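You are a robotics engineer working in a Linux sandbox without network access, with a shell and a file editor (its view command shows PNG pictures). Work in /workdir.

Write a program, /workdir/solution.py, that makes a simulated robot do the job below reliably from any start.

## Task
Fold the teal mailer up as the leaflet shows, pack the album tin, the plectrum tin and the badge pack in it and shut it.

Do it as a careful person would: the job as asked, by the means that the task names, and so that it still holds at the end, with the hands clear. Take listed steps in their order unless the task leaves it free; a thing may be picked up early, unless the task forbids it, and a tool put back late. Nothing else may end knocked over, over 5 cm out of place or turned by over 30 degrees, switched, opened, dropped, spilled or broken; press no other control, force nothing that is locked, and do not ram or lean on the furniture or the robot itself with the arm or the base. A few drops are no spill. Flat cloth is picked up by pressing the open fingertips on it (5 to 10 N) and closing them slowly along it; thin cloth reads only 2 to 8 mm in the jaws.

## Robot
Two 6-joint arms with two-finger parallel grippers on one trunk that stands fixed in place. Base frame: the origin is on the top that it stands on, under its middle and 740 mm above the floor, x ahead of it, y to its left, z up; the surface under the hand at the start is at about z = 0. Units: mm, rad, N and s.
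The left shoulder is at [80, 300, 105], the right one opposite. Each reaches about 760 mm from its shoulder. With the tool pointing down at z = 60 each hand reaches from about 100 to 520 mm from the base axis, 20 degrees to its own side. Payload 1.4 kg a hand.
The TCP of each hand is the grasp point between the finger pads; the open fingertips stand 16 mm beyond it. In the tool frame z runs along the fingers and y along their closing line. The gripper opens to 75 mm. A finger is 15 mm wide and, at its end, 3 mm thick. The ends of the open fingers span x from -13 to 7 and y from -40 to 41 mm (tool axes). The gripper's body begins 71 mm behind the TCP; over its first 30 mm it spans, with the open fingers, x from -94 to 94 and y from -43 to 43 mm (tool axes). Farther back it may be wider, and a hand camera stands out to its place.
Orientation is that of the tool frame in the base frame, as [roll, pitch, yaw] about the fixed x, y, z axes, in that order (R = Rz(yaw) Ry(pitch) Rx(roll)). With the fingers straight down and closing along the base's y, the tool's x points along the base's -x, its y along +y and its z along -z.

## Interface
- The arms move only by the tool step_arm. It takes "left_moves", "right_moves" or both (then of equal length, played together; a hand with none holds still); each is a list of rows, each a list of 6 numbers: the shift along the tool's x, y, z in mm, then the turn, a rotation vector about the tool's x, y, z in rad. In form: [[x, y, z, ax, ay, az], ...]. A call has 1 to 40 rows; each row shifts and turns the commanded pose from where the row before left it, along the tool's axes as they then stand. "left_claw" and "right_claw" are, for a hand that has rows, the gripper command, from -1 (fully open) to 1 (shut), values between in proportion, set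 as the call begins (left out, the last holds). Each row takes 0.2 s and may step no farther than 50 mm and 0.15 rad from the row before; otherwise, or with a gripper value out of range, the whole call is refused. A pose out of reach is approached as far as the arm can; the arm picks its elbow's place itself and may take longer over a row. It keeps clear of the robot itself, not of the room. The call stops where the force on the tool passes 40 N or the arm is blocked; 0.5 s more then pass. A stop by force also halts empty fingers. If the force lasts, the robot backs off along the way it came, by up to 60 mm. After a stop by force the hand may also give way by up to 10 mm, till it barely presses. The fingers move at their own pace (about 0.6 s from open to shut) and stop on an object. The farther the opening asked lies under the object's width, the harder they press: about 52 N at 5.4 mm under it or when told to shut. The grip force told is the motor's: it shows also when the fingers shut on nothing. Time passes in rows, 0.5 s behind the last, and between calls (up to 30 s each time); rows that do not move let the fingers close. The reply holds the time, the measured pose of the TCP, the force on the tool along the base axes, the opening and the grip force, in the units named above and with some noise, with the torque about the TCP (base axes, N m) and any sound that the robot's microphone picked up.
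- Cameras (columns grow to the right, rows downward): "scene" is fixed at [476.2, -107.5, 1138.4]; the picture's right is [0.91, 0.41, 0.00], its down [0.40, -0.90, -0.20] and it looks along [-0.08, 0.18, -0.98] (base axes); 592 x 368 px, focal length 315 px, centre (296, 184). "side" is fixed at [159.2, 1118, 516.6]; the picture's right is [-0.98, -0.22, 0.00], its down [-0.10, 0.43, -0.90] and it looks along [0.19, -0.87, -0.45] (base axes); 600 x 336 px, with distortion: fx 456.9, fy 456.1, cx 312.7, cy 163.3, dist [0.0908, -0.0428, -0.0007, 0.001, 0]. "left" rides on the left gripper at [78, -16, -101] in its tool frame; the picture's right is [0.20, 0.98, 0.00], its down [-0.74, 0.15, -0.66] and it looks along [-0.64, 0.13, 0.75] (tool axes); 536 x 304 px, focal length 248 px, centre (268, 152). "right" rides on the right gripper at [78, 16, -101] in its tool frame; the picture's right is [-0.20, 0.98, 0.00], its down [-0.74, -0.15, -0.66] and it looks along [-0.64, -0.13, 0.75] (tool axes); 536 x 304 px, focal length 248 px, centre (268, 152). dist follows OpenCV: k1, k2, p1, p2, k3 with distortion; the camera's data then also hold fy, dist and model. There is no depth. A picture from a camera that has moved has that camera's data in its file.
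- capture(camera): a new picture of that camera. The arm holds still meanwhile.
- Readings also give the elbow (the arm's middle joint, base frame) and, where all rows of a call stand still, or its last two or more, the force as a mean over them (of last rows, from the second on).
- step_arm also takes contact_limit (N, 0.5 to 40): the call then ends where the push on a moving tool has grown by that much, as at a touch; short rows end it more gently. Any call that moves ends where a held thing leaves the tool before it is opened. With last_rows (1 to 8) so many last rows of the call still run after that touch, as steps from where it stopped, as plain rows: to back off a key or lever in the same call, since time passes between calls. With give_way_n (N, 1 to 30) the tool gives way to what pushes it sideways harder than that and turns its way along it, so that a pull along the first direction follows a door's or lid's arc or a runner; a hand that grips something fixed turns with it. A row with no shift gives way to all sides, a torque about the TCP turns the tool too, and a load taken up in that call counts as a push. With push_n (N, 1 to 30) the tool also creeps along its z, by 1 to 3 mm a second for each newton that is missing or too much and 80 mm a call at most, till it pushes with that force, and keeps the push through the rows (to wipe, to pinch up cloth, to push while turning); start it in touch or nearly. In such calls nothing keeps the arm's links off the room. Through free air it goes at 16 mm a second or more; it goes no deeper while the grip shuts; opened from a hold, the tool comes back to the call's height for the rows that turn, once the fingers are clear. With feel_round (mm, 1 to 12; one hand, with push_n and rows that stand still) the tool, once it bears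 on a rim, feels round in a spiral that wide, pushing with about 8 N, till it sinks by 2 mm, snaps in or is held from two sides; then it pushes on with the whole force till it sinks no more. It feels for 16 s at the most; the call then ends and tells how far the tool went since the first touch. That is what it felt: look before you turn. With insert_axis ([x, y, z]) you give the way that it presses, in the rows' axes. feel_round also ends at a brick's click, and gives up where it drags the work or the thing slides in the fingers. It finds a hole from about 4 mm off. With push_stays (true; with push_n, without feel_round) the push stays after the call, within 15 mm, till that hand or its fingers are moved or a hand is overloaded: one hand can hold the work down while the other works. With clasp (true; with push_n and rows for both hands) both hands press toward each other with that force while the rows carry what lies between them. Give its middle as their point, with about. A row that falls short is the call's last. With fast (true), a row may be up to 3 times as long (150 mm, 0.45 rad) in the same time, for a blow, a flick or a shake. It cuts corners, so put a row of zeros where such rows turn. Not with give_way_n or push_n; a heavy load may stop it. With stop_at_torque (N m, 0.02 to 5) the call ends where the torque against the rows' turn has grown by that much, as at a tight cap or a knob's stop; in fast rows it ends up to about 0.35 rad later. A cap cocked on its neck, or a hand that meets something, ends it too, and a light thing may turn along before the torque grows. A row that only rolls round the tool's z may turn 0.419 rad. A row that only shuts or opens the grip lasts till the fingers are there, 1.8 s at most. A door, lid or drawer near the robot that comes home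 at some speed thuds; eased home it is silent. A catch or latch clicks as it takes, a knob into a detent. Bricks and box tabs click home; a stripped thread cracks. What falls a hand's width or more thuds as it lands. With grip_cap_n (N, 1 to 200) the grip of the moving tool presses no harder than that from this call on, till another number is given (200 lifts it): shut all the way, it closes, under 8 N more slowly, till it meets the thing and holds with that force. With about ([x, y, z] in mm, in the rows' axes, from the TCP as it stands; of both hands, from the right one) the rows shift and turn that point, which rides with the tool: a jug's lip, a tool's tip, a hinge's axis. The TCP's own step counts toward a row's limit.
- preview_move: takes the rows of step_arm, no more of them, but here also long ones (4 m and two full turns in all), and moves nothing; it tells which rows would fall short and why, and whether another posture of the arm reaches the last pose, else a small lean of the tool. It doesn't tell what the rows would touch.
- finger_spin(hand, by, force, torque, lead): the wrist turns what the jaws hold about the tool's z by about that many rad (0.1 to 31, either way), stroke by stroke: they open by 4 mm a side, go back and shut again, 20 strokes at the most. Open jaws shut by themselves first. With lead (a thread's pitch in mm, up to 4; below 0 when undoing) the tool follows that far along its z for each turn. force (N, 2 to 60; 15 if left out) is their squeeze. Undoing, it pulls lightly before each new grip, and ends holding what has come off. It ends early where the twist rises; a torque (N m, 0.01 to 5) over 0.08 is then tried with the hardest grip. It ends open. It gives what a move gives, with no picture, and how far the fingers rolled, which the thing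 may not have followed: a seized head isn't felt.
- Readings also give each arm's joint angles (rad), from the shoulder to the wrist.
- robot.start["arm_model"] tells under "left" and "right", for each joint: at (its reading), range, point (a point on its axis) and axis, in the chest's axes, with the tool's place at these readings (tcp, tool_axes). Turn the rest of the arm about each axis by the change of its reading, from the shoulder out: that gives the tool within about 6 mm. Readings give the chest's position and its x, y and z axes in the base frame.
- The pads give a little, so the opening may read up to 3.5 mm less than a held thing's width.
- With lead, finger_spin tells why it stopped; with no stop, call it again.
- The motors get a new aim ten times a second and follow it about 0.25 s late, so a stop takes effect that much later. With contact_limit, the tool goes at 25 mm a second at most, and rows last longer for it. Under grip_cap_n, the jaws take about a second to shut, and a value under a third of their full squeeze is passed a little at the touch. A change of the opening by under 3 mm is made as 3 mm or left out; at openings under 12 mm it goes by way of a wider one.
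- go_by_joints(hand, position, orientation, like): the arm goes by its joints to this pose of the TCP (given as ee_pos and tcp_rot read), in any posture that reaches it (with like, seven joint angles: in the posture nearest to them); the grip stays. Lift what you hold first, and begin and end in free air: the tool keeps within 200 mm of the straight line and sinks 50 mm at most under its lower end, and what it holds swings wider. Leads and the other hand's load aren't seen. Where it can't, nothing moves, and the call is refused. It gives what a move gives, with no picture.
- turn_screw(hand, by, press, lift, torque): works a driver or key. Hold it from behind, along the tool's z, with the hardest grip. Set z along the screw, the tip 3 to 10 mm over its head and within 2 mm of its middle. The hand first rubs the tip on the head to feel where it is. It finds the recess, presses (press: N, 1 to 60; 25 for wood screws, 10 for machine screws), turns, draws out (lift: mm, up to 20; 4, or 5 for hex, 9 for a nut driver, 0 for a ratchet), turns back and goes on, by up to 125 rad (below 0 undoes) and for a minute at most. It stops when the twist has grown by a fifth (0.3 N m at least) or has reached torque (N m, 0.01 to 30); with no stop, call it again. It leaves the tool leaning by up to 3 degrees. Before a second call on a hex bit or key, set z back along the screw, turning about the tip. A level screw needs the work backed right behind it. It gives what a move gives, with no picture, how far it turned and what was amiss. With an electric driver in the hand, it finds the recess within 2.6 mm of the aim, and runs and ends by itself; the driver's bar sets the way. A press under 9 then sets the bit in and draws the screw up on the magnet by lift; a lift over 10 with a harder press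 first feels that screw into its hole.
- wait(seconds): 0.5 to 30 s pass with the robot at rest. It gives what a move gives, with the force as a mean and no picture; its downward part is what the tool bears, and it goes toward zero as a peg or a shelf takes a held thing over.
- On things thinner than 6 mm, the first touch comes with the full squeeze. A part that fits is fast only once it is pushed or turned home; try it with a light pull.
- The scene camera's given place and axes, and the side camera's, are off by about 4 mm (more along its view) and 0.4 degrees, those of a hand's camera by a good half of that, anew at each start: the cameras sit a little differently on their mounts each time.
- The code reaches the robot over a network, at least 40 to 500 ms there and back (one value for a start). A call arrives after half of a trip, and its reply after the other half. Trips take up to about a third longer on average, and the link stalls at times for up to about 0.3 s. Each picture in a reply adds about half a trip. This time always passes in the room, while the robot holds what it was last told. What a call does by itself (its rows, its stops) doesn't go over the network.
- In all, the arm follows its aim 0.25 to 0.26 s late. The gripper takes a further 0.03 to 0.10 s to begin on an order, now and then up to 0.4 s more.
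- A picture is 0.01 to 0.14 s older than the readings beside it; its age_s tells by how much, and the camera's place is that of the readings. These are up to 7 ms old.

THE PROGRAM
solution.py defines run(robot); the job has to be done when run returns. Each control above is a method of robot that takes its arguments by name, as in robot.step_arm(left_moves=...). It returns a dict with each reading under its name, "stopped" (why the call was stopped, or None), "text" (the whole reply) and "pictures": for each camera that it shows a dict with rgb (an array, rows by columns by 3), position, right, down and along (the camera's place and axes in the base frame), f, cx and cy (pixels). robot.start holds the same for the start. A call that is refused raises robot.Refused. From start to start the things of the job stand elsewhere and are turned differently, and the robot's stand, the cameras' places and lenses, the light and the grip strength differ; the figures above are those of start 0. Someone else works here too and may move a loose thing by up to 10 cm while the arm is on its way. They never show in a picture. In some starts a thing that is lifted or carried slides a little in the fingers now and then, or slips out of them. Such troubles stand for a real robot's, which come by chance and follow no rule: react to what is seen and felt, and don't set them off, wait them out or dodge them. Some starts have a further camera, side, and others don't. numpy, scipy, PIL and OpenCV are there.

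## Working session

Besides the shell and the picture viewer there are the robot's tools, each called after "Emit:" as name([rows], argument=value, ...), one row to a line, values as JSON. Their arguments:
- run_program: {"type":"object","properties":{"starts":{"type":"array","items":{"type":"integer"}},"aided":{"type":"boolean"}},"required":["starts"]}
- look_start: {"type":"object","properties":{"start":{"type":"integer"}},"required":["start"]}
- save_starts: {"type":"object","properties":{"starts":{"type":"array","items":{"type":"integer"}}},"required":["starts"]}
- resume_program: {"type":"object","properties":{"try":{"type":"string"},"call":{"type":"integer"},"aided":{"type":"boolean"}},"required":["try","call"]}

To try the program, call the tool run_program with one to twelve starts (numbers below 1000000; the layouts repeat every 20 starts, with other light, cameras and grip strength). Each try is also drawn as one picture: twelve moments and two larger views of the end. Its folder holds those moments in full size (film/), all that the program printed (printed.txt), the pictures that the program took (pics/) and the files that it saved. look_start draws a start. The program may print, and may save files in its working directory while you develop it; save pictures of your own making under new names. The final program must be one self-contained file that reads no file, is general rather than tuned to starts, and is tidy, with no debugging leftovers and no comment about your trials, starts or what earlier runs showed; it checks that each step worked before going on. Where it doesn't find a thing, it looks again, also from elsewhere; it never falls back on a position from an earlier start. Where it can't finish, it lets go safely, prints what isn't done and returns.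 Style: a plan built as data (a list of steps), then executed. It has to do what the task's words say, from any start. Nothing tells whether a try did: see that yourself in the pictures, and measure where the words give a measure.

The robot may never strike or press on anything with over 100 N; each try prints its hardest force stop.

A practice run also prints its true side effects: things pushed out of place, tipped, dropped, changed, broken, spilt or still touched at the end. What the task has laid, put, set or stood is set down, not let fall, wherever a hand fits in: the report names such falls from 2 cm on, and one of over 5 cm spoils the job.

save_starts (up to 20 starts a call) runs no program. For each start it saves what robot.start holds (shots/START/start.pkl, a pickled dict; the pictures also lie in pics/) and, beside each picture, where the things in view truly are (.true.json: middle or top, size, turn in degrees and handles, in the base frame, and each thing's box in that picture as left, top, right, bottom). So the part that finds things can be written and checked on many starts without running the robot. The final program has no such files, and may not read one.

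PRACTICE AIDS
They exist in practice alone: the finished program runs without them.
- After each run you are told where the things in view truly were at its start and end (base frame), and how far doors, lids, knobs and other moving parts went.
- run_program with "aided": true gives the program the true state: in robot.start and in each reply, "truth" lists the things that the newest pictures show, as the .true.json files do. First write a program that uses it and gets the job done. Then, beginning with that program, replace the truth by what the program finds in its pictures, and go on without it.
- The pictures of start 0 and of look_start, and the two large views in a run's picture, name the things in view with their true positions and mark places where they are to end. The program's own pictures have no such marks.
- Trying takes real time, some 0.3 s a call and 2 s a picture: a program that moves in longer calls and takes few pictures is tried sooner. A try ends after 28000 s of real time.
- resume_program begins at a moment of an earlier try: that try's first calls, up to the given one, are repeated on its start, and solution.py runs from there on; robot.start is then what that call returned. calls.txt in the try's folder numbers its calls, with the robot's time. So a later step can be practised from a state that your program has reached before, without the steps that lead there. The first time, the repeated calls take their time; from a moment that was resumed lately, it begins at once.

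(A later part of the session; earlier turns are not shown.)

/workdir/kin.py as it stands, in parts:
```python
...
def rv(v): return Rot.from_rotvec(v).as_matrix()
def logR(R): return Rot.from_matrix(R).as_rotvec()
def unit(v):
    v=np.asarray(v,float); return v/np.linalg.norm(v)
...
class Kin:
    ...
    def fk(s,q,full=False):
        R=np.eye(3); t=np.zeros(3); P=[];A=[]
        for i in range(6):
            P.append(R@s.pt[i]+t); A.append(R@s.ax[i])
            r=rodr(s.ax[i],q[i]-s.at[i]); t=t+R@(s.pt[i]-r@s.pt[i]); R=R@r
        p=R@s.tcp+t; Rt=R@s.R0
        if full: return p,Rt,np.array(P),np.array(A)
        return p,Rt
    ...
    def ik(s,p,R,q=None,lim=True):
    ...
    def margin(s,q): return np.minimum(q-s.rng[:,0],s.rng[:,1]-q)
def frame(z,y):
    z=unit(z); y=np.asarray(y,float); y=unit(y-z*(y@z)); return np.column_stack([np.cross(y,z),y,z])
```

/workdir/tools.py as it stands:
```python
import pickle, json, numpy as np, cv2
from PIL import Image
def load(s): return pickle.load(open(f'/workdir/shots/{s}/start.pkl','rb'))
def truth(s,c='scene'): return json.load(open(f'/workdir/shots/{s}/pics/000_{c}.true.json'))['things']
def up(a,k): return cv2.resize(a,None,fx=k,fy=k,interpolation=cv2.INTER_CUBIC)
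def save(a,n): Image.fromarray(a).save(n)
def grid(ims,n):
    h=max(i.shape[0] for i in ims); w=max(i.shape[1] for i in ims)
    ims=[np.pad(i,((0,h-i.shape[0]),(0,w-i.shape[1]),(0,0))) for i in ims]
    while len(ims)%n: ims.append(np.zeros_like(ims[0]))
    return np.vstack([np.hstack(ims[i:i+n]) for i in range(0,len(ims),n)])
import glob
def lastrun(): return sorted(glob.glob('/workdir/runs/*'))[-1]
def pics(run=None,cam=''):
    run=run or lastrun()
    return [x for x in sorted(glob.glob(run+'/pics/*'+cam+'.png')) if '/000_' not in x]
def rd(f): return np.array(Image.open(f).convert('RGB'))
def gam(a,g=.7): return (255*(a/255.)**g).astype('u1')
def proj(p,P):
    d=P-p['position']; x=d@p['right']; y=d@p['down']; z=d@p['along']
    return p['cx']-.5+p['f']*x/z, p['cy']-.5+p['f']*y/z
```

View /workdir/tmp/a.png

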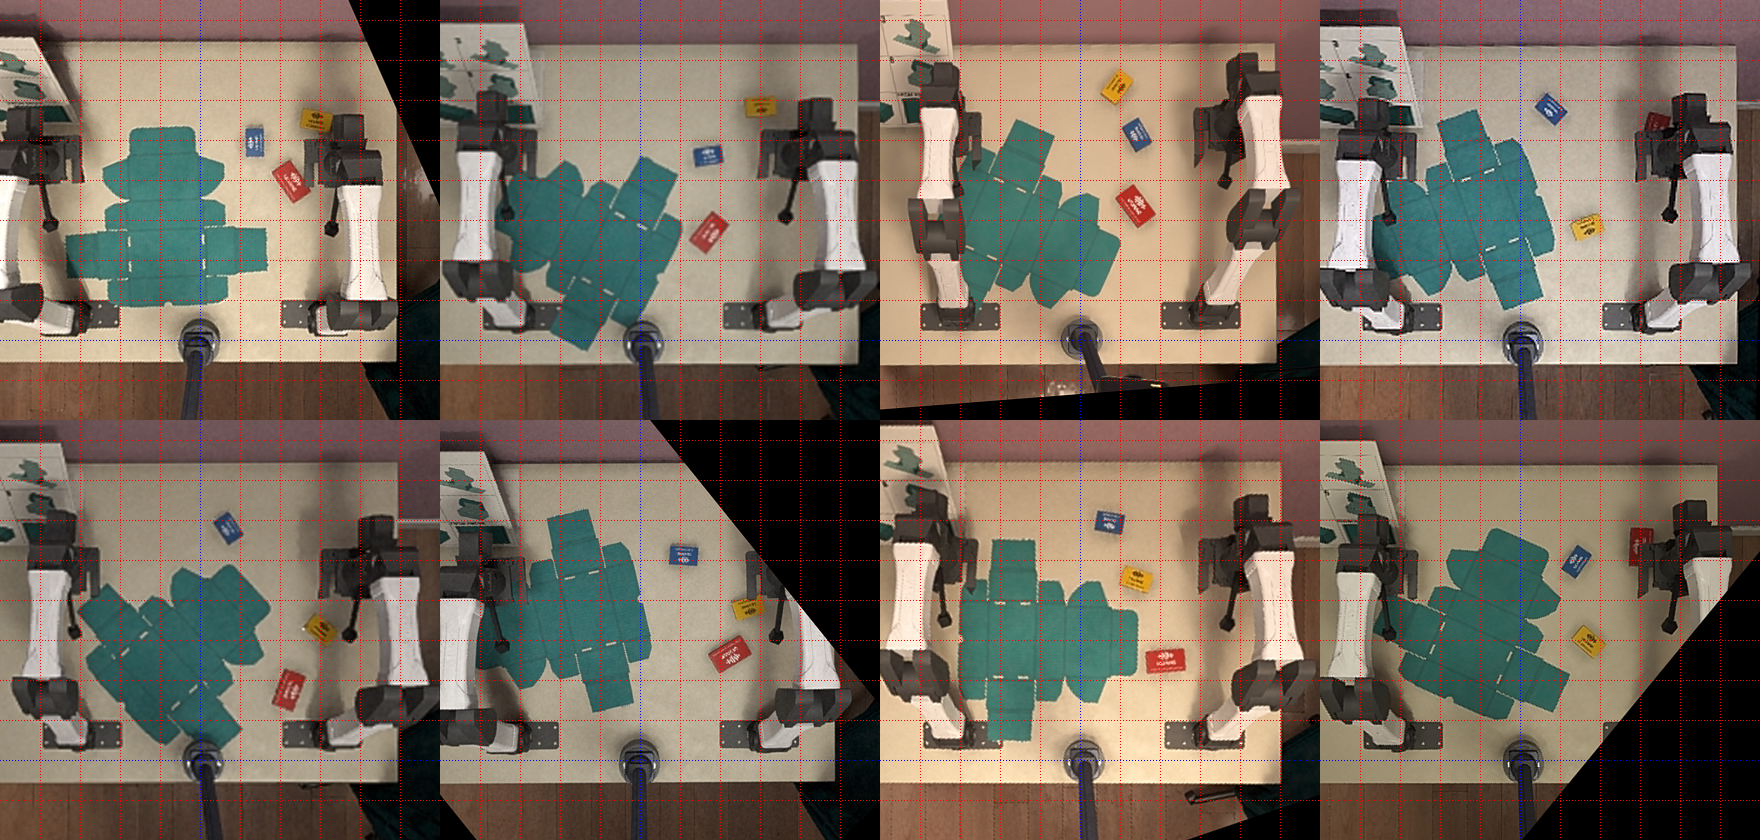

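```bash
cd /workdir
cat > lib.py <<'E'
import numpy as np, time, pickle, glob, os
from kin import *
np.set_printoptions(precision=1,suppress=True,linewidth=170)
def rpy(a): return Rot.from_euler('xyz',a).as_matrix()
H=('left','right')
def rz(d): return rv([0,0,np.radians(d)])
SHORT={'back wall':'B','front wall':'F','lid':'Lid','tuck flap':'T'}
for s_,n_ in (('left','l'),('right','r')):
    for a_,b_ in (('back ear','BE'),('front ear','FE'),('outer wall','O'),('wall top','W'),('inner wall','I'),('lid wing','Wg')): SHORT[s_+' '+a_]=n_+b_
def things(r): return {t['name']:t for t in r.get('truth',[])}
def angs(r,only=None):
    T=things(r); m=T.get('teal mailer')
    return ' '.join(f"{v}={T['teal mailer '+k]['now']:.0f}" for k,v in SHORT.items() if 'teal mailer '+k in T and (v in only.split() if only else abs(T['teal mailer '+k]['now'])>1))+(f" | {m['centre'][0]:.0f},{m['centre'][1]:.0f},{m['centre'][2]:.0f} {m['yaw']:.0f} t{m['tilt']}" if m else '')
def mframe(r):
    m=things(r)['teal mailer']; return np.array(m['centre'])*[1,1,0],rz(m['yaw'])
def tipat(p,R,off=(0,0,16)): return np.array(p,float)-R@np.array(off,float),R
def tilt(az,deg):
    a=np.radians(az); t=np.radians(deg); return np.array([np.cos(a)*np.sin(t),np.sin(a)*np.sin(t),-np.cos(t)])
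def ori(cam,fwd=0,side=0):
    """camera (tool +x) toward azimuth cam; fingers point fwd deg away from the camera side, and side deg toward tool +y"""
    a=np.radians(cam); x=np.array([np.cos(a),np.sin(a),0]); z=np.array([0,0,-1.])
    R=np.column_stack([x,np.cross(z,x),z])
    return R@rv([-np.radians(side),0,0])@rv([0,-np.radians(fwd),0])
def aim(cam,px,py):
    """fingers point px deg toward +X and py deg toward +Y; camera toward azimuth cam"""
    z=unit([np.tan(np.radians(px)),np.tan(np.radians(py)),-1]); a=np.radians(cam)
    y=np.cross([0,0,-1],[np.cos(a),np.sin(a),0]); return frame(z,y)
CAM={'left':(np.array([78,-16,-101.]),np.array([[.2,.98,0],[-.74,.15,-.66],[-.64,.13,.75]]).T),
     'right':(np.array([78,16,-101.]),np.array([[-.2,.98,0],[-.74,-.15,-.66],[-.64,-.13,.75]]).T)}
def orth(M):
    U,_,V=np.linalg.svd(M); return U@V
def campose(h,eye,along,down=(0,0,1)):
    a=unit(along); d=np.array(down,float); d=unit(d-a*(a@d)); C=np.column_stack([np.cross(d,a),d,a])
    R=C@orth(CAM[h][1]).T
    return np.array(eye)-R@CAM[h][0],R
class Bot:
    def __init__(s,robot,src=None):
        s.r=robot; s.last=robot.start; s.st={}
        am=robot.start.get('arm_model') or pickle.load(open('/workdir/shots/0/start.pkl','rb'))['arm_model']
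        s.kin={h:Kin(am[h]) for h in H}
        s.cmd={h:s.meas(h) for h in H}; s.log=[]
        if s.last['t']>0:
            f=glob.glob(f'/workdir/runs/{src}_*/state.pkl')[0]
            s.log=[x for x in pickle.load(open(f,'rb')) if x[0]<=s.last['t']+.01]
            s.cmd,s.st=dict(s.log[-1][1]),dict(s.log[-1][2])
        s.qc={h:s.kin[h].ik(*s.cmd[h],s.q(h))[0] for h in H}
    def save(s):
        s.log.append((s.last['t'],dict(s.cmd),dict(s.st))); pickle.dump(s.log,open('state.pkl','wb'))
    def meas(s,h): return np.array(s.last[h+'_ee_pos']),rpy(s.last[h+'_tcp_rot'])
    def q(s,h): return np.array(s.last[h+'_joint angles'])[[0,1,3,4,5,6]]
    def solve(s,h,p,R):
        K=s.kin[h]; best=None
        for q0 in [s.qc[h]]+[np.r_[s.qc[h][:5],a] for a in (0,-1.5,1.5)]+[K.at]:
            q,e=K.ik(np.array(p,float),R,q0)
            if best is None or e<best[1]: best=(q,e)
            if e<.5: break
        if best[1]>1: print('IK',h,'%.0f'%best[1],np.array(p),K.margin(best[0]))
        return best[0]
    def path(s,h,way,step,astep,joint):
        p,R=s.cmd[h]; out=[]; K=s.kin[h]
        for (p1,R1) in way:
            p1=np.array(p1,float); q1=s.solve(h,p1,R1)
            if joint:
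                q0=s.qc[h]; n=1
                while True:
                    P=[K.fk(q0+(q1-q0)*i/n) for i in range(n+1)]
                    if all(np.linalg.norm(a[0]-b[0])<=step and np.linalg.norm(logR(a[1].T@b[1]))<=astep for a,b in zip(P,P[1:])): break
                    n+=1+n//6
                out+=P[1:]
            else:
                w=logR(R.T@R1); n=max(1,int(np.ceil(max(np.linalg.norm(p1-p)/step,np.linalg.norm(w)/astep))))
                out+=[(p+(p1-p)*i/n,R@rv(w*i/n)) for i in range(1,n+1)]
            p,R=out[-1]; s.qc[h]=q1
        return out
    def move(s,left=None,right=None,step=30,astep=.13,hold=0,joint=False,**kw):
        P={h:s.path(h,w,step,astep,joint) for h,w in zip(H,(left,right)) if w is not None}
        n=max(map(len,P.values()))+hold
        for h in P: P[h]+=[P[h][-1]]*(n-len(P[h]))
        for i in range(0,n,40):
            rows={}
            for h in P:
                r=rows[h+'_moves']=[]
                for p1,R1 in P[h][i:i+40]:
                    p,R=s.cmd[h]; r.append([float(x) for x in (*(R.T@(p1-p)),*logR(R.T@R1))]); s.cmd[h]=(p1,R1)
            s.last=s.r.step_arm(**rows,**kw)
            ex=[l for l in s.last['text'].split('\n') if not l.startswith(('t:','left_','right_','chest','left joints','right joints'))]
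            if ex: print('NOTE',s.last['t'],ex)
            if s.last['stopped'] or 'short' in s.last['text']:
                for h in P: s.cmd[h]=s.meas(h); s.qc[h]=s.q(h)
                s.save(); raise RuntimeError('stopped %s'%s.last['stopped'])
        s.save(); return s.last
    def go(s,left=None,right=None,**kw): return s.move(left,right,joint=True,step=45,astep=.145,**kw)
    def see(s,cam='scene'):
        r=s.r.capture(camera=cam); s.last={**s.last,**r}; return r
    def show(s,h,tag=''):
        p,R=s.meas(h); pc,Rc=s.cmd[h]
        print(tag,h,'t',s.last['t'],'p',p,'err',p-pc,'aerr',np.degrees(logR(R@Rc.T)),'F',np.array(s.last[h+'_wrist_force']),'w',s.last[h+'_gripper_width'])
E
cat > solution.py <<'E'
import sys,os,time
sys.path.insert(0,'/workdir')
from lib import *
def run(robot):
    b=Bot(robot); T=things(robot.start); K=b.kin['right']
    for name,spot in [('album tin',(230,-420)),('badge pack',(360,-420))]:
        t=T[name]; best=None
        for flip in (0,180):
            for fwd in range(-10,41,5):
                R=ori(t['yaw']+flip,fwd); p=np.array([*t['centre'][:2],4.])
                q,e=K.ik(*tipat(p+[0,0,50],R)); sc=min(K.margin(q).min(),.15)-abs(fwd)*.002-e
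                if best is None or sc>best[0]: best=(sc,R,fwd)
        _,R,fwd=best; print(name,best[0],fwd)
        b.go(right=[tipat(p+[0,0,50],R)],right_claw=-1); b.move(right=[tipat(p,R)],step=15); b.move(right=[tipat(p,R)],right_claw=1,hold=2); b.show('right')
        R2=ori(180,fwd); p2=np.array([*spot,5.])
        b.move(right=[tipat(p+[0,0,50],R)]); b.go(right=[tipat(p2+[0,0,50],R2)]); b.move(right=[tipat(p2,R2)],step=15)
        b.move(right=[tipat(p2,R2)],right_claw=-1,hold=2); b.move(right=[tipat(p2+[0,0,60],R2)])
    c,M=mframe(b.see()); c2,M2=np.array([250,0,0.]),rz(-90)
    RL=aim(-135,15,10); RR=aim(-45,-15,10)
    L=lambda c,M,z: tipat(c+M@[-120,30,z],M@RL); Rr=lambda c,M,z: tipat(c+M@[120,30,z],M@RR)
    b.go(left=[L(c,M,30)],right=[Rr(c,M,30)],left_claw=1,right_claw=1)
    b.move(left=[L(c,M,-2)],right=[Rr(c,M,-6)],step=8)
    b.move(left=[L(c2,M2,-2)],right=[Rr(c2,M2,-6)],step=15,hold=1)
    for h in H: b.show(h)
    b.move(left=[L(c2,M2,40)],right=[Rr(c2,M2,40)])
    print(angs(b.see()))
E
```

```text
(no output)
```

Emit:
run_program(starts=[0], aided=true)

```text
start 0: the program ran to its end; ended at 31 s after 22 calls; force stops 0; side effects: none; picture: runs/013_start0/film.png
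truly, at the start (base frame, mm): teal mailer middle [213.0, 84.0, 2.0], turned -88.0 degrees; album tin middle [390.0, -226.0, 8.0], turned -145.0 degrees; teal mailer inside top [217.0, 84.0, 3.0], turned -88.0 degrees; plectrum tin middle [542.0, -287.0, 8.0], turned -101.0 degrees; badge pack middle [487.0, -135.0, 8.0], turned 1.0 degrees; teal mailer left lid wing middle [398.0, 205.0, 2.0], turned to 0.0 degrees (shut 90.0, open 0.0); teal mailer left back ear middle [302.0, 209.0, 2.0], turned to 0.0 degrees (shut 90.0, open 0.0); teal mailer left inner wall middle [205.0, 298.0, 2.0], turned to 0.0 degrees (shut 90.0, open 0.0); teal mailer left wall top middle [206.0, 259.0, 2.0], turned to 0.0 degrees (shut 90.0, open 0.0); teal mailer lid middle [402.0, 91.0, 2.0], turned to -0.0 degrees (shut 90.0, open 0.0); teal mailer left outer wall middle [208.0, 219.0, 2.0], turned to -0.0 degrees (shut 90.0, open 0.0); teal mailer tuck flap middle [492.0, 94.0, 2.0], turned to -0.0 degrees (shut 90.0, open 0.0); teal mailer back wall middle [308.0, 87.0, 2.0], turned to -0.0 degrees (shut 90.0, open 0.0); teal mailer right inner wall middle [220.0, -130.0, 2.0], turned to 0.0 degrees (shut 90.0, open 0.0); teal mailer right lid wing middle [406.0, -23.0, 2.0], turned to 0.0 degrees (shut 90.0, open 0.0); teal mailer right wall top middle [219.0, -91.0, 2.0], turned to 0.0 degrees (shut 90.0, open 0.0)
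truly, at the end (base frame, mm): teal mailer middle [236.0, 37.0, 2.0], turned -87.0 degrees; album tin middle [232.0, -420.0, 8.0], turned -180.0 degrees; teal mailer inside top [240.0, 37.0, 3.0], turned -87.0 degrees; plectrum tin middle [542.0, -287.0, 8.0], turned -101.0 degrees; badge pack middle [363.0, -422.0, 8.0], turned 0.0 degrees; teal mailer right wall top middle [245.0, -138.0, 2.0], turned to 0.2 degrees (shut 90.0, open 0.0); teal mailer right outer wall middle [243.0, -98.0, 2.0], turned to -0.0 degrees (shut 90.0, open 0.0); teal mailer left back ear middle [324.0, 163.0, 2.0], turned to 0.1 degrees (shut 90.0, open 0.0); teal mailer left outer wall middle [229.0, 172.0, 2.0], turned to 0.0 degrees (shut 90.0, open 0.0); teal mailer right inner wall middle [247.0, -177.0, 2.0], turned to 0.0 degrees (shut 90.0, open 0.0); teal mailer right back ear middle [336.0, -80.0, 2.0], turned to 0.0 degrees (shut 90.0, open 0.0); teal mailer left wall top middle [227.0, 211.0, 2.0], turned to 0.9 degrees (shut 90.0, open 0.0); teal mailer back wall middle [332.0, 42.0, 2.0], turned to 0.0 degrees (shut 90.0, open 0.0); teal mailer left inner wall middle [225.0, 251.0, 2.0], turned to 0.1 degrees (shut 90.0, open 0.0); teal mailer right front ear middle [148.0, -89.0, 2.0], turned to 0.0 degrees (shut 90.0, open 0.0); teal mailer left lid wing middle [419.0, 161.0, 2.0], turned to 0.0 degrees (shut 90.0, open 0.0)
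truly, parts that move: teal mailer left lid wing turns from 90 (shut) to 0 (open) degrees: 0 at the start, 0 to 0 on the way, 0 at the end; teal mailer left back ear turns from 90 (shut) to 0 (open) degrees: 0 at the start, 0 to 0.1 on the way, 0.1 at the end; teal mailer left inner wall turns from 90 (shut) to 0 (open) degrees: 0 at the start, 0 to 0.1 on the way, 0.1 at the end; teal mailer left wall top turns from 90 (shut) to 0 (open) degrees: 0 at the start, 0 to 1 on the way, 0.9 at the end; teal mailer lid turns from 90 (shut) to 0 (open) degrees: -0 at the start, -0 to -0 on the way, -0 at the end; teal mailer left outer wall turns from 90 (shut) to 0 (open) degrees: -0 at the start, -0 to -0 on the way, 0 at the end; teal mailer tuck flap turns from 90 (shut) to 0 (open) degrees: -0 at the start, -0 to -0 on the way, -0 at the end; teal mailer back wall turns from 90 (shut) to 0 (open) degrees: -0 at the start, -0 to -0 on the way, 0 at the end
album tin 0.1493777178857421 0
 right t 4.4 p [ 390.9 -225.3   26. ] err [0.9 0.7 6. ] aerr [ 0.3 -0.5 -0.2] F [ 1.  -0.1  2.5] w 55.0
badge pack 0.12902588045853286 10
 right t 17.1 p [ 483.5 -134.2   25.5] err [-0.7  0.8  5.7] aerr [ 0.5 -0.2  0.2] F [-2.1 -1.1  1.5] w 42.6
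 left t 30.3 p [262.2 153.5  20.9] err [-15.1  29.4   7.7] aerr [6.2 2.5 1. ] F [-3.5  6.8 13.3] w 0.0
 right t 30.3 p [ 281.9 -104.3   18.2] err [ 4.6 19.8  9. ] aerr [ 4.1 -1.   0.6] F [1.  3.6 2.9] w 0.0
 | 236,37,2 -87 t0
```

```bash
cd /workdir; ls; cat lib.py; cat kin.py; cat tools.py; cat solution.py
```

```text
__pycache__
kin.py
lib.py
pics
runs
shots
solution.py
start0
tmp
tools.py
import numpy as np, time, pickle, glob, os
from kin import *
np.set_printoptions(precision=1,suppress=True,linewidth=170)
def rpy(a): return Rot.from_euler('xyz',a).as_matrix()
H=('left','right')
def rz(d): return rv([0,0,np.radians(d)])
SHORT={'back wall':'B','front wall':'F','lid':'Lid','tuck flap':'T'}
for s_,n_ in (('left','l'),('right','r')):
    for a_,b_ in (('back ear','BE'),('front ear','FE'),('outer wall','O'),('wall top','W'),('inner wall','I'),('lid wing','Wg')): SHORT[s_+' '+a_]=n_+b_
def things(r): return {t['name']:t for t in r.get('truth',[])}
def angs(r,only=None):
    T=things(r); m=T.get('teal mailer')
    return ' '.join(f"{v}={T['teal mailer '+k]['now']:.0f}" for k,v in SHORT.items() if 'teal mailer '+k in T and (v in only.split() if only else abs(T['teal mailer '+k]['now'])>1))+(f" | {m['centre'][0]:.0f},{m['centre'][1]:.0f},{m['centre'][2]:.0f} {m['yaw']:.0f} t{m['tilt']}" if m else '')
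def mframe(r):
    m=things(r)['teal mailer']; return np.array(m['centre'])*[1,1,0],rz(m['yaw'])
def tipat(p,R,off=(0,0,16)): return np.array(p,float)-R@np.array(off,float),R
def tilt(az,deg):
    a=np.radians(az); t=np.radians(deg); return np.array([np.cos(a)*np.sin(t),np.sin(a)*np.sin(t),-np.cos(t)])
def ori(cam,fwd=0,side=0):
    """camera (tool +x) toward azimuth cam; fingers point fwd deg away from the camera side, and side deg toward tool +y"""
    a=np.radians(cam); x=np.array([np.cos(a),np.sin(a),0]); z=np.array([0,0,-1.])
    R=np.column_stack([x,np.cross(z,x),z])
    return R@rv([-np.radians(side),0,0])@rv([0,-np.radians(fwd),0])
def aim(cam,px,py):
    """fingers point px deg toward +X and py deg toward +Y; camera toward azimuth cam"""
    z=unit([np.tan(np.radians(px)),np.tan(np.radians(py)),-1]); a=np.radians(cam)
    y=np.cross([0,0,-1],[np.cos(a),np.sin(a),0]); return frame(z,y)
CAM={'left':(np.array([78,-16,-101.]),np.array([[.2,.98,0],[-.74,.15,-.66],[-.64,.13,.75]]).T),
     'right':(np.array([78,16,-101.]),np.array([[-.2,.98,0],[-.74,-.15,-.66],[-.64,-.13,.75]]).T)}
def orth(M):
    U,_,V=np.linalg.svd(M); return U@V
def campose(h,eye,along,down=(0,0,1)):
    a=unit(along); d=np.array(down,float); d=unit(d-a*(a@d)); C=np.column_stack([np.cross(d,a),d,a])
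    R=C@orth(CAM[h][1]).T
    return np.array(eye)-R@CAM[h][0],R
class Bot:
    def __init__(s,robot,src=None):
        s.r=robot; s.last=robot.start; s.st={}
        am=robot.start.get('arm_model') or pickle.load(open('/workdir/shots/0/start.pkl','rb'))['arm_model']
        s.kin={h:Kin(am[h]) for h in H}
        s.cmd={h:s.meas(h) for h in H}; s.log=[]
        if s.last['t']>0:
            f=glob.glob(f'/workdir/runs/{src}_*/state.pkl')[0]
            s.log=[x for x in pickle.load(open(f,'rb')) if x[0]<=s.last['t']+.01]
            s.cmd,s.st=dict(s.log[-1][1]),dict(s.log[-1][2])
        s.qc={h:s.kin[h].ik(*s.cmd[h],s.q(h))[0] for h in H}
    def save(s):
        s.log.append((s.last['t'],dict(s.cmd),dict(s.st))); pickle.dump(s.log,open('state.pkl','wb'))
    def meas(s,h): return np.array(s.last[h+'_ee_pos']),rpy(s.last[h+'_tcp_rot'])
    def q(s,h): return np.array(s.last[h+'_joint angles'])[[0,1,3,4,5,6]]
    def solve(s,h,p,R):
        K=s.kin[h]; best=None
        for q0 in [s.qc[h]]+[np.r_[s.qc[h][:5],a] for a in (0,-1.5,1.5)]+[K.at]:
            q,e=K.ik(np.array(p,float),R,q0)
            if best is None or e<best[1]: best=(q,e)
            if e<.5: break
        if best[1]>1: print('IK',h,'%.0f'%best[1],np.array(p),K.margin(best[0]))
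        return best[0]
    def path(s,h,way,step,astep,joint):
        p,R=s.cmd[h]; out=[]; K=s.kin[h]
        for (p1,R1) in way:
            p1=np.array(p1,float); q1=s.solve(h,p1,R1)
            if joint:
                q0=s.qc[h]; n=1
                while True:
                    P=[K.fk(q0+(q1-q0)*i/n) for i in range(n+1)]
                    if all(np.linalg.norm(a[0]-b[0])<=step and np.linalg.norm(logR(a[1].T@b[1]))<=astep for a,b in zip(P,P[1:])): break
                    n+=1+n//6
                out+=P[1:]
            else:
                w=logR(R.T@R1); n=max(1,int(np.ceil(max(np.linalg.norm(p1-p)/step,np.linalg.norm(w)/astep))))
                out+=[(p+(p1-p)*i/n,R@rv(w*i/n)) for i in range(1,n+1)]
            p,R=out[-1]; s.qc[h]=q1
        return out
    def move(s,left=None,right=None,step=30,astep=.13,hold=0,joint=False,**kw):
        P={h:s.path(h,w,step,astep,joint) for h,w in zip(H,(left,right)) if w is not None}
        n=max(map(len,P.values()))+hold
        for h in P: P[h]+=[P[h][-1]]*(n-len(P[h]))
        for i in range(0,n,40):
            rows={}
            for h in P:
                r=rows[h+'_moves']=[]
                for p1,R1 in P[h][i:i+40]:
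                    p,R=s.cmd[h]; r.append([float(x) for x in (*(R.T@(p1-p)),*logR(R.T@R1))]); s.cmd[h]=(p1,R1)
            s.last=s.r.step_arm(**rows,**kw)
            ex=[l for l in s.last['text'].split('\n') if not l.startswith(('t:','left_','right_','chest','left joints','right joints'))]
            if ex: print('NOTE',s.last['t'],ex)
            if s.last['stopped'] or 'short' in s.last['text']:
                for h in P: s.cmd[h]=s.meas(h); s.qc[h]=s.q(h)
                s.save(); raise RuntimeError('stopped %s'%s.last['stopped'])
        s.save(); return s.last
    def go(s,left=None,right=None,**kw): return s.move(left,right,joint=True,step=45,astep=.145,**kw)
    def see(s,cam='scene'):
        r=s.r.capture(camera=cam); s.last={**s.last,**r}; return r
    def show(s,h,tag=''):
        p,R=s.meas(h); pc,Rc=s.cmd[h]
        print(tag,h,'t',s.last['t'],'p',p,'err',p-pc,'aerr',np.degrees(logR(R@Rc.T)),'F',np.array(s.last[h+'_wrist_force']),'w',s.last[h+'_gripper_width'])
import numpy as np
from scipy.spatial.transform import Rotation as Rot
def rv(v): return Rot.from_rotvec(v).as_matrix()
def logR(R): return Rot.from_matrix(R).as_rotvec()
def unit(v):
    v=np.asarray(v,float); return v/np.linalg.norm(v)
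def rodr(a,t):
    K=np.array([[0,-a[2],a[1]],[a[2],0,-a[0]],[-a[1],a[0],0]]); return np.eye(3)+np.sin(t)*K+(1-np.cos(t))*K@K
class Kin:
    def __init__(s,m,chest=(0,0,105)):
        k=[0,1,3,4,5,6]
        s.at=np.array(m['at'])[k]; s.rng=np.array(m['range'])[k]
        s.pt=np.array(m['point'])[k]+chest; s.ax=np.array([unit(m['axis'][i]) for i in k])
        s.tcp=np.array(m['tcp'])+chest
        U,_,V=np.linalg.svd(np.array(m['tool_axes']).T); s.R0=U@V
    def fk(s,q,full=False):
        R=np.eye(3); t=np.zeros(3); P=[];A=[]
        for i in range(6):
            P.append(R@s.pt[i]+t); A.append(R@s.ax[i])
            r=rodr(s.ax[i],q[i]-s.at[i]); t=t+R@(s.pt[i]-r@s.pt[i]); R=R@r
        p=R@s.tcp+t; Rt=R@s.R0
        if full: return p,Rt,np.array(P),np.array(A)
        return p,Rt
    def jac(s,q):
        p,R,P,A=s.fk(q,True); return np.vstack([np.cross(A,p-P).T,A.T])
    def ik(s,p,R,q=None,lim=True):
        q=s.at.copy() if q is None else np.array(q,float)
        for it in range(60):
            p0,R0,P,A=s.fk(q,True)
            e=np.r_[p-p0,200*logR(R@R0.T)]
            if np.abs(e).max()<.05: break
            J=np.vstack([np.cross(A,p0-P).T,200*A.T])
            d=J.T@np.linalg.solve(J@J.T+25*np.eye(6),e)
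            q=q+d*min(1,.4/np.abs(d).max())
            if lim: q=np.clip(q,s.rng[:,0],s.rng[:,1])
        return q,np.linalg.norm(e)
    def margin(s,q): return np.minimum(q-s.rng[:,0],s.rng[:,1]-q)
def frame(z,y):
    z=unit(z); y=np.asarray(y,float); y=unit(y-z*(y@z)); return np.column_stack([np.cross(y,z),y,z])
import pickle, json, numpy as np, cv2
from PIL import Image
def load(s): return pickle.load(open(f'/workdir/shots/{s}/start.pkl','rb'))
def truth(s,c='scene'): return json.load(open(f'/workdir/shots/{s}/pics/000_{c}.true.json'))['things']
def up(a,k): return cv2.resize(a,None,fx=k,fy=k,interpolation=cv2.INTER_CUBIC)
def save(a,n): Image.fromarray(a).save(n)
def grid(ims,n):
    h=max(i.shape[0] for i in ims); w=max(i.shape[1] for i in ims)
    ims=[np.pad(i,((0,h-i.shape[0]),(0,w-i.shape[1]),(0,0))) for i in ims]
    while len(ims)%n: ims.append(np.zeros_like(ims[0]))
    return np.vstack([np.hstack(ims[i:i+n]) for i in range(0,len(ims),n)])
import glob
def lastrun(): return sorted(glob.glob('/workdir/runs/*'))[-1]
def pics(run=None,cam=''):
    run=run or lastrun()
    return [x for x in sorted(glob.glob(run+'/pics/*'+cam+'.png')) if '/000_' not in x]
def rd(f): return np.array(Image.open(f).convert('RGB'))
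def gam(a,g=.7): return (255*(a/255.)**g).astype('u1')
def proj(p,P):
    d=P-p['position']; x=d@p['right']; y=d@p['down']; z=d@p['along']
    return p['cx']-.5+p['f']*x/z, p['cy']-.5+p['f']*y/z
import sys,os,time
sys.path.insert(0,'/workdir')
from lib import *
def run(robot):
    b=Bot(robot); T=things(robot.start); K=b.kin['right']
    for name,spot in [('album tin',(230,-420)),('badge pack',(360,-420))]:
        t=T[name]; best=None
        for flip in (0,180):
            for fwd in range(-10,41,5):
                R=ori(t['yaw']+flip,fwd); p=np.array([*t['centre'][:2],4.])
                q,e=K.ik(*tipat(p+[0,0,50],R)); sc=min(K.margin(q).min(),.15)-abs(fwd)*.002-e
                if best is None or sc>best[0]: best=(sc,R,fwd)
        _,R,fwd=best; print(name,best[0],fwd)
        b.go(right=[tipat(p+[0,0,50],R)],right_claw=-1); b.move(right=[tipat(p,R)],step=15); b.move(right=[tipat(p,R)],right_claw=1,hold=2); b.show('right')
        R2=ori(180,fwd); p2=np.array([*spot,5.])
        b.move(right=[tipat(p+[0,0,50],R)]); b.go(right=[tipat(p2+[0,0,50],R2)]); b.move(right=[tipat(p2,R2)],step=15)
        b.move(right=[tipat(p2,R2)],right_claw=-1,hold=2); b.move(right=[tipat(p2+[0,0,60],R2)])
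    c,M=mframe(b.see()); c2,M2=np.array([250,0,0.]),rz(-90)
    RL=aim(-135,15,10); RR=aim(-45,-15,10)
    L=lambda c,M,z: tipat(c+M@[-120,30,z],M@RL); Rr=lambda c,M,z: tipat(c+M@[120,30,z],M@RR)
    b.go(left=[L(c,M,30)],right=[Rr(c,M,30)],left_claw=1,right_claw=1)
    b.move(left=[L(c,M,-2)],right=[Rr(c,M,-6)],step=8)
    b.move(left=[L(c2,M2,-2)],right=[Rr(c2,M2,-6)],step=15,hold=1)
    for h in H: b.show(h)
    b.move(left=[L(c2,M2,40)],right=[Rr(c2,M2,40)])
    print(angs(b.see()))
```

View /workdir/start0/pics/000_scene.png

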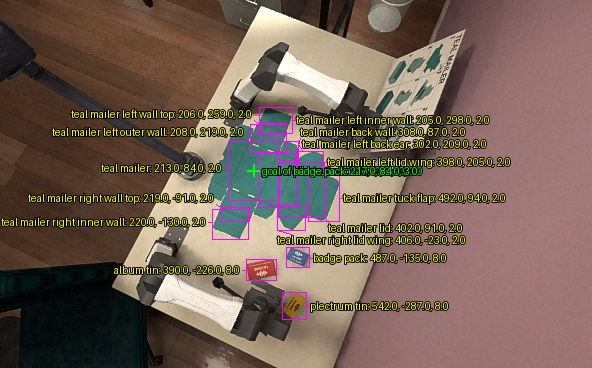

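```bash
cd /workdir; cat > tmp/reach2.py <<'E'
import sys; sys.path.insert(0,'/workdir')
from lib import *
am=pickle.load(open('shots/0/start.pkl','rb'))['arm_model']
K=Kin(am['left']); print(np.degrees(K.rng)); print(K.pt, K.ax, K.tcp, np.degrees(K.at))
def ok(p,R):
    best=None
    for q0 in [K.at]+[np.r_[K.at[:5],a] for a in (-1.5,1.5)]+[np.r_[K.at[:3],0,b,a] for a in (-1.5,0,1.5) for b in (-1,1)]:
        q,e=K.ik(p,R,q0)
        if e<.5: return np.degrees(K.margin(q).min())
    return -1
# left hand pointing toward -y, with tilt t from vertical; camera azimuth options
for camname,cam in (('cam ahead(-y)',-90),('cam behind(+y)',90),('cam -x',180),('cam +x',0)):
    print(camname)
    for t in (0,20,45,60):
        row=[]
        for y in (260,150,50,-50,-120):
            a=np.radians(cam); z=tilt(-90,t)
            R=rv([-np.radians(t),0,0])@ori(cam)
            row.append(ok(*tipat([335,y,10],R)))
        print(t,np.array(row))
E
python tmp/reach2.py; python - <<'E'
import sys; sys.path.insert(0,'/workdir')
from tools import *
for s in range(20):
    T={t['name']:t for t in truth(s)}
    m=T['teal mailer']; print(s,m['centre'],m['yaw'],[ (np.round(T[n]['centre'][:2]).tolist(),T[n]['yaw']) for n in ('album tin','plectrum tin','badge pack') if n in T])
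E
```

```text
[[-148.  173.]
 [ -88.  118.]
 [   2.  175.]
 [ -88.   88.]
 [   2.  178.]
 [-118.  118.]]
[[ 60.  300.   64.1]
 [ 80.  299.8 105. ]
 [192.1 298.9 344.1]
 [444.1 296.9 353.8]
 [483.6 296.6 279.7]
 [444.1 296.5 244.5]] [[ 0.  0. -1.]
 [ 0.  1.  0.]
 [ 0.  1.  0.]
 [ 0.  1.  0.]
 [ 1. -0. -0.]
 [ 0.  0.  1.]] [400.  294.7 113.5] [ 0.5 25.1 76.4 78.5 89.3  0.7]
cam ahead(-y)
0 [28.8  6.9 -1.  -1.  -1. ]
20 [36.6 17.9 -1.  -1.  -1. ]
45 [30.9 31.   3.2 -1.  -1. ]
60 [22.  28.6  1.  -1.  -1. ]
cam behind(+y)
0 [35.2 32.7 26.3 12.  -1. ]
20 [32.2 43.1 45.  40.9 32.8]
45 [11.5 43.  49.8 56.6 60.7]
60 [-1.  28.1 34.9 44.9 51. ]
cam -x
0 [33.7 31.5 26.  13.9 -1. ]
20 [34.6 41.5 44.1 41.4 35.1]
45 [28.3 43.1 46.6 52.5 56.5]
60 [18.  28.  31.7 40.1 46. ]
cam +x
0 [-1 -1 -1 -1 -1]
20 [-1 -1 -1 -1 -1]
45 [-1 -1 -1 -1 -1]
60 [-1.  -1.  -1.  -1.   4.2]
0 [213.0, 84.0, 2.0] -88.0 [([390.0, -226.0], -145.0), ([542.0, -287.0], -101.0), ([487.0, -135.0], 1.0)]
1 [294.0, 111.0, 2.0] 75.0 [([399.0, -215.0], 30.0), ([449.0, -325.0], 87.0), ([525.0, -218.0], 129.0)]
2 [416.0, 39.0, 2.0] -93.0 [([189.0, -181.0], 125.0), ([548.0, -227.0], -93.0), ([302.0, -261.0], 136.0)]
3 [217.0, 71.0, 2.0] -27.0 [([269.0, -165.0], 141.0), ([581.0, -293.0], 93.0), ([459.0, -163.0], -82.0)]
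4 [173.0, 106.0, 2.0] -122.0 [([178.0, -232.0], -84.0), ([440.0, -322.0], 26.0), ([312.0, -217.0], 167.0)]
5 [342.0, 38.0, 2.0] -79.0 [([323.0, -285.0], -149.0), ([446.0, -351.0], 43.0), ([560.0, -186.0], -127.0)]
6 [372.0, 46.0, 2.0] 86.0 [([336.0, -316.0], -13.0), ([110.0, -139.0], -116.0), ([555.0, -98.0], 98.0)]
7 [304.0, 211.0, 2.0] 156.0 [([331.0, -138.0], -143.0), ([627.0, -93.0], 142.0), ([508.0, -142.0], 30.0)]
8 [257.0, 158.0, 2.0] 8.0 [([126.0, -158.0], 173.0), ([274.0, -218.0], 149.0), ([250.0, -64.0], -37.0)]
9 [393.0, 31.0, 2.0] -4.0 [([478.0, -208.0], 162.0), ([409.0, -322.0], 169.0), ([220.0, -146.0], 78.0)]
10 [328.0, 80.0, 2.0] 20.0 [([518.0, -331.0], 165.0), ([285.0, -162.0], 111.0), ([577.0, -73.0], 48.0)]
11 [382.0, 129.0, 2.0] 132.0 [([376.0, -341.0], -127.0), ([421.0, -141.0], -82.0), ([574.0, -215.0], 76.0)]
12 [218.0, 58.0, 2.0] -3.0 [([245.0, -298.0], -18.0), ([413.0, -234.0], 92.0), ([429.0, -117.0], 34.0)]
13 [221.0, 106.0, 2.0] -137.0 [([172.0, -215.0], 159.0), ([321.0, -294.0], -130.0), ([573.0, -65.0], 34.0)]
14 [185.0, 136.0, 2.0] 175.0 [([243.0, -288.0], -178.0), ([354.0, -378.0], 104.0), ([346.0, -175.0], -4.0)]
15 [346.0, 16.0, 2.0] 37.0 [([278.0, -255.0], -164.0), ([376.0, -351.0], 163.0), ([472.0, -194.0], -41.0)]
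16 [371.0, 120.0, 2.0] 13.0 [([261.0, -226.0], 121.0), ([377.0, -272.0], 107.0), ([506.0, -113.0], 86.0)]
17 [310.0, 102.0, 2.0] -95.0 [([199.0, -232.0], -86.0), ([345.0, -228.0], -33.0), ([492.0, -181.0], -99.0)]
18 [296.0, 179.0, 2.0] 179.0 [([244.0, -201.0], -85.0), ([445.0, -129.0], -108.0), ([585.0, -63.0], 80.0)]
19 [268.0, 130.0, 2.0] -114.0 [([531.0, -295.0], -3.0), ([295.0, -163.0], -131.0), ([494.0, -134.0], -35.0)]
```

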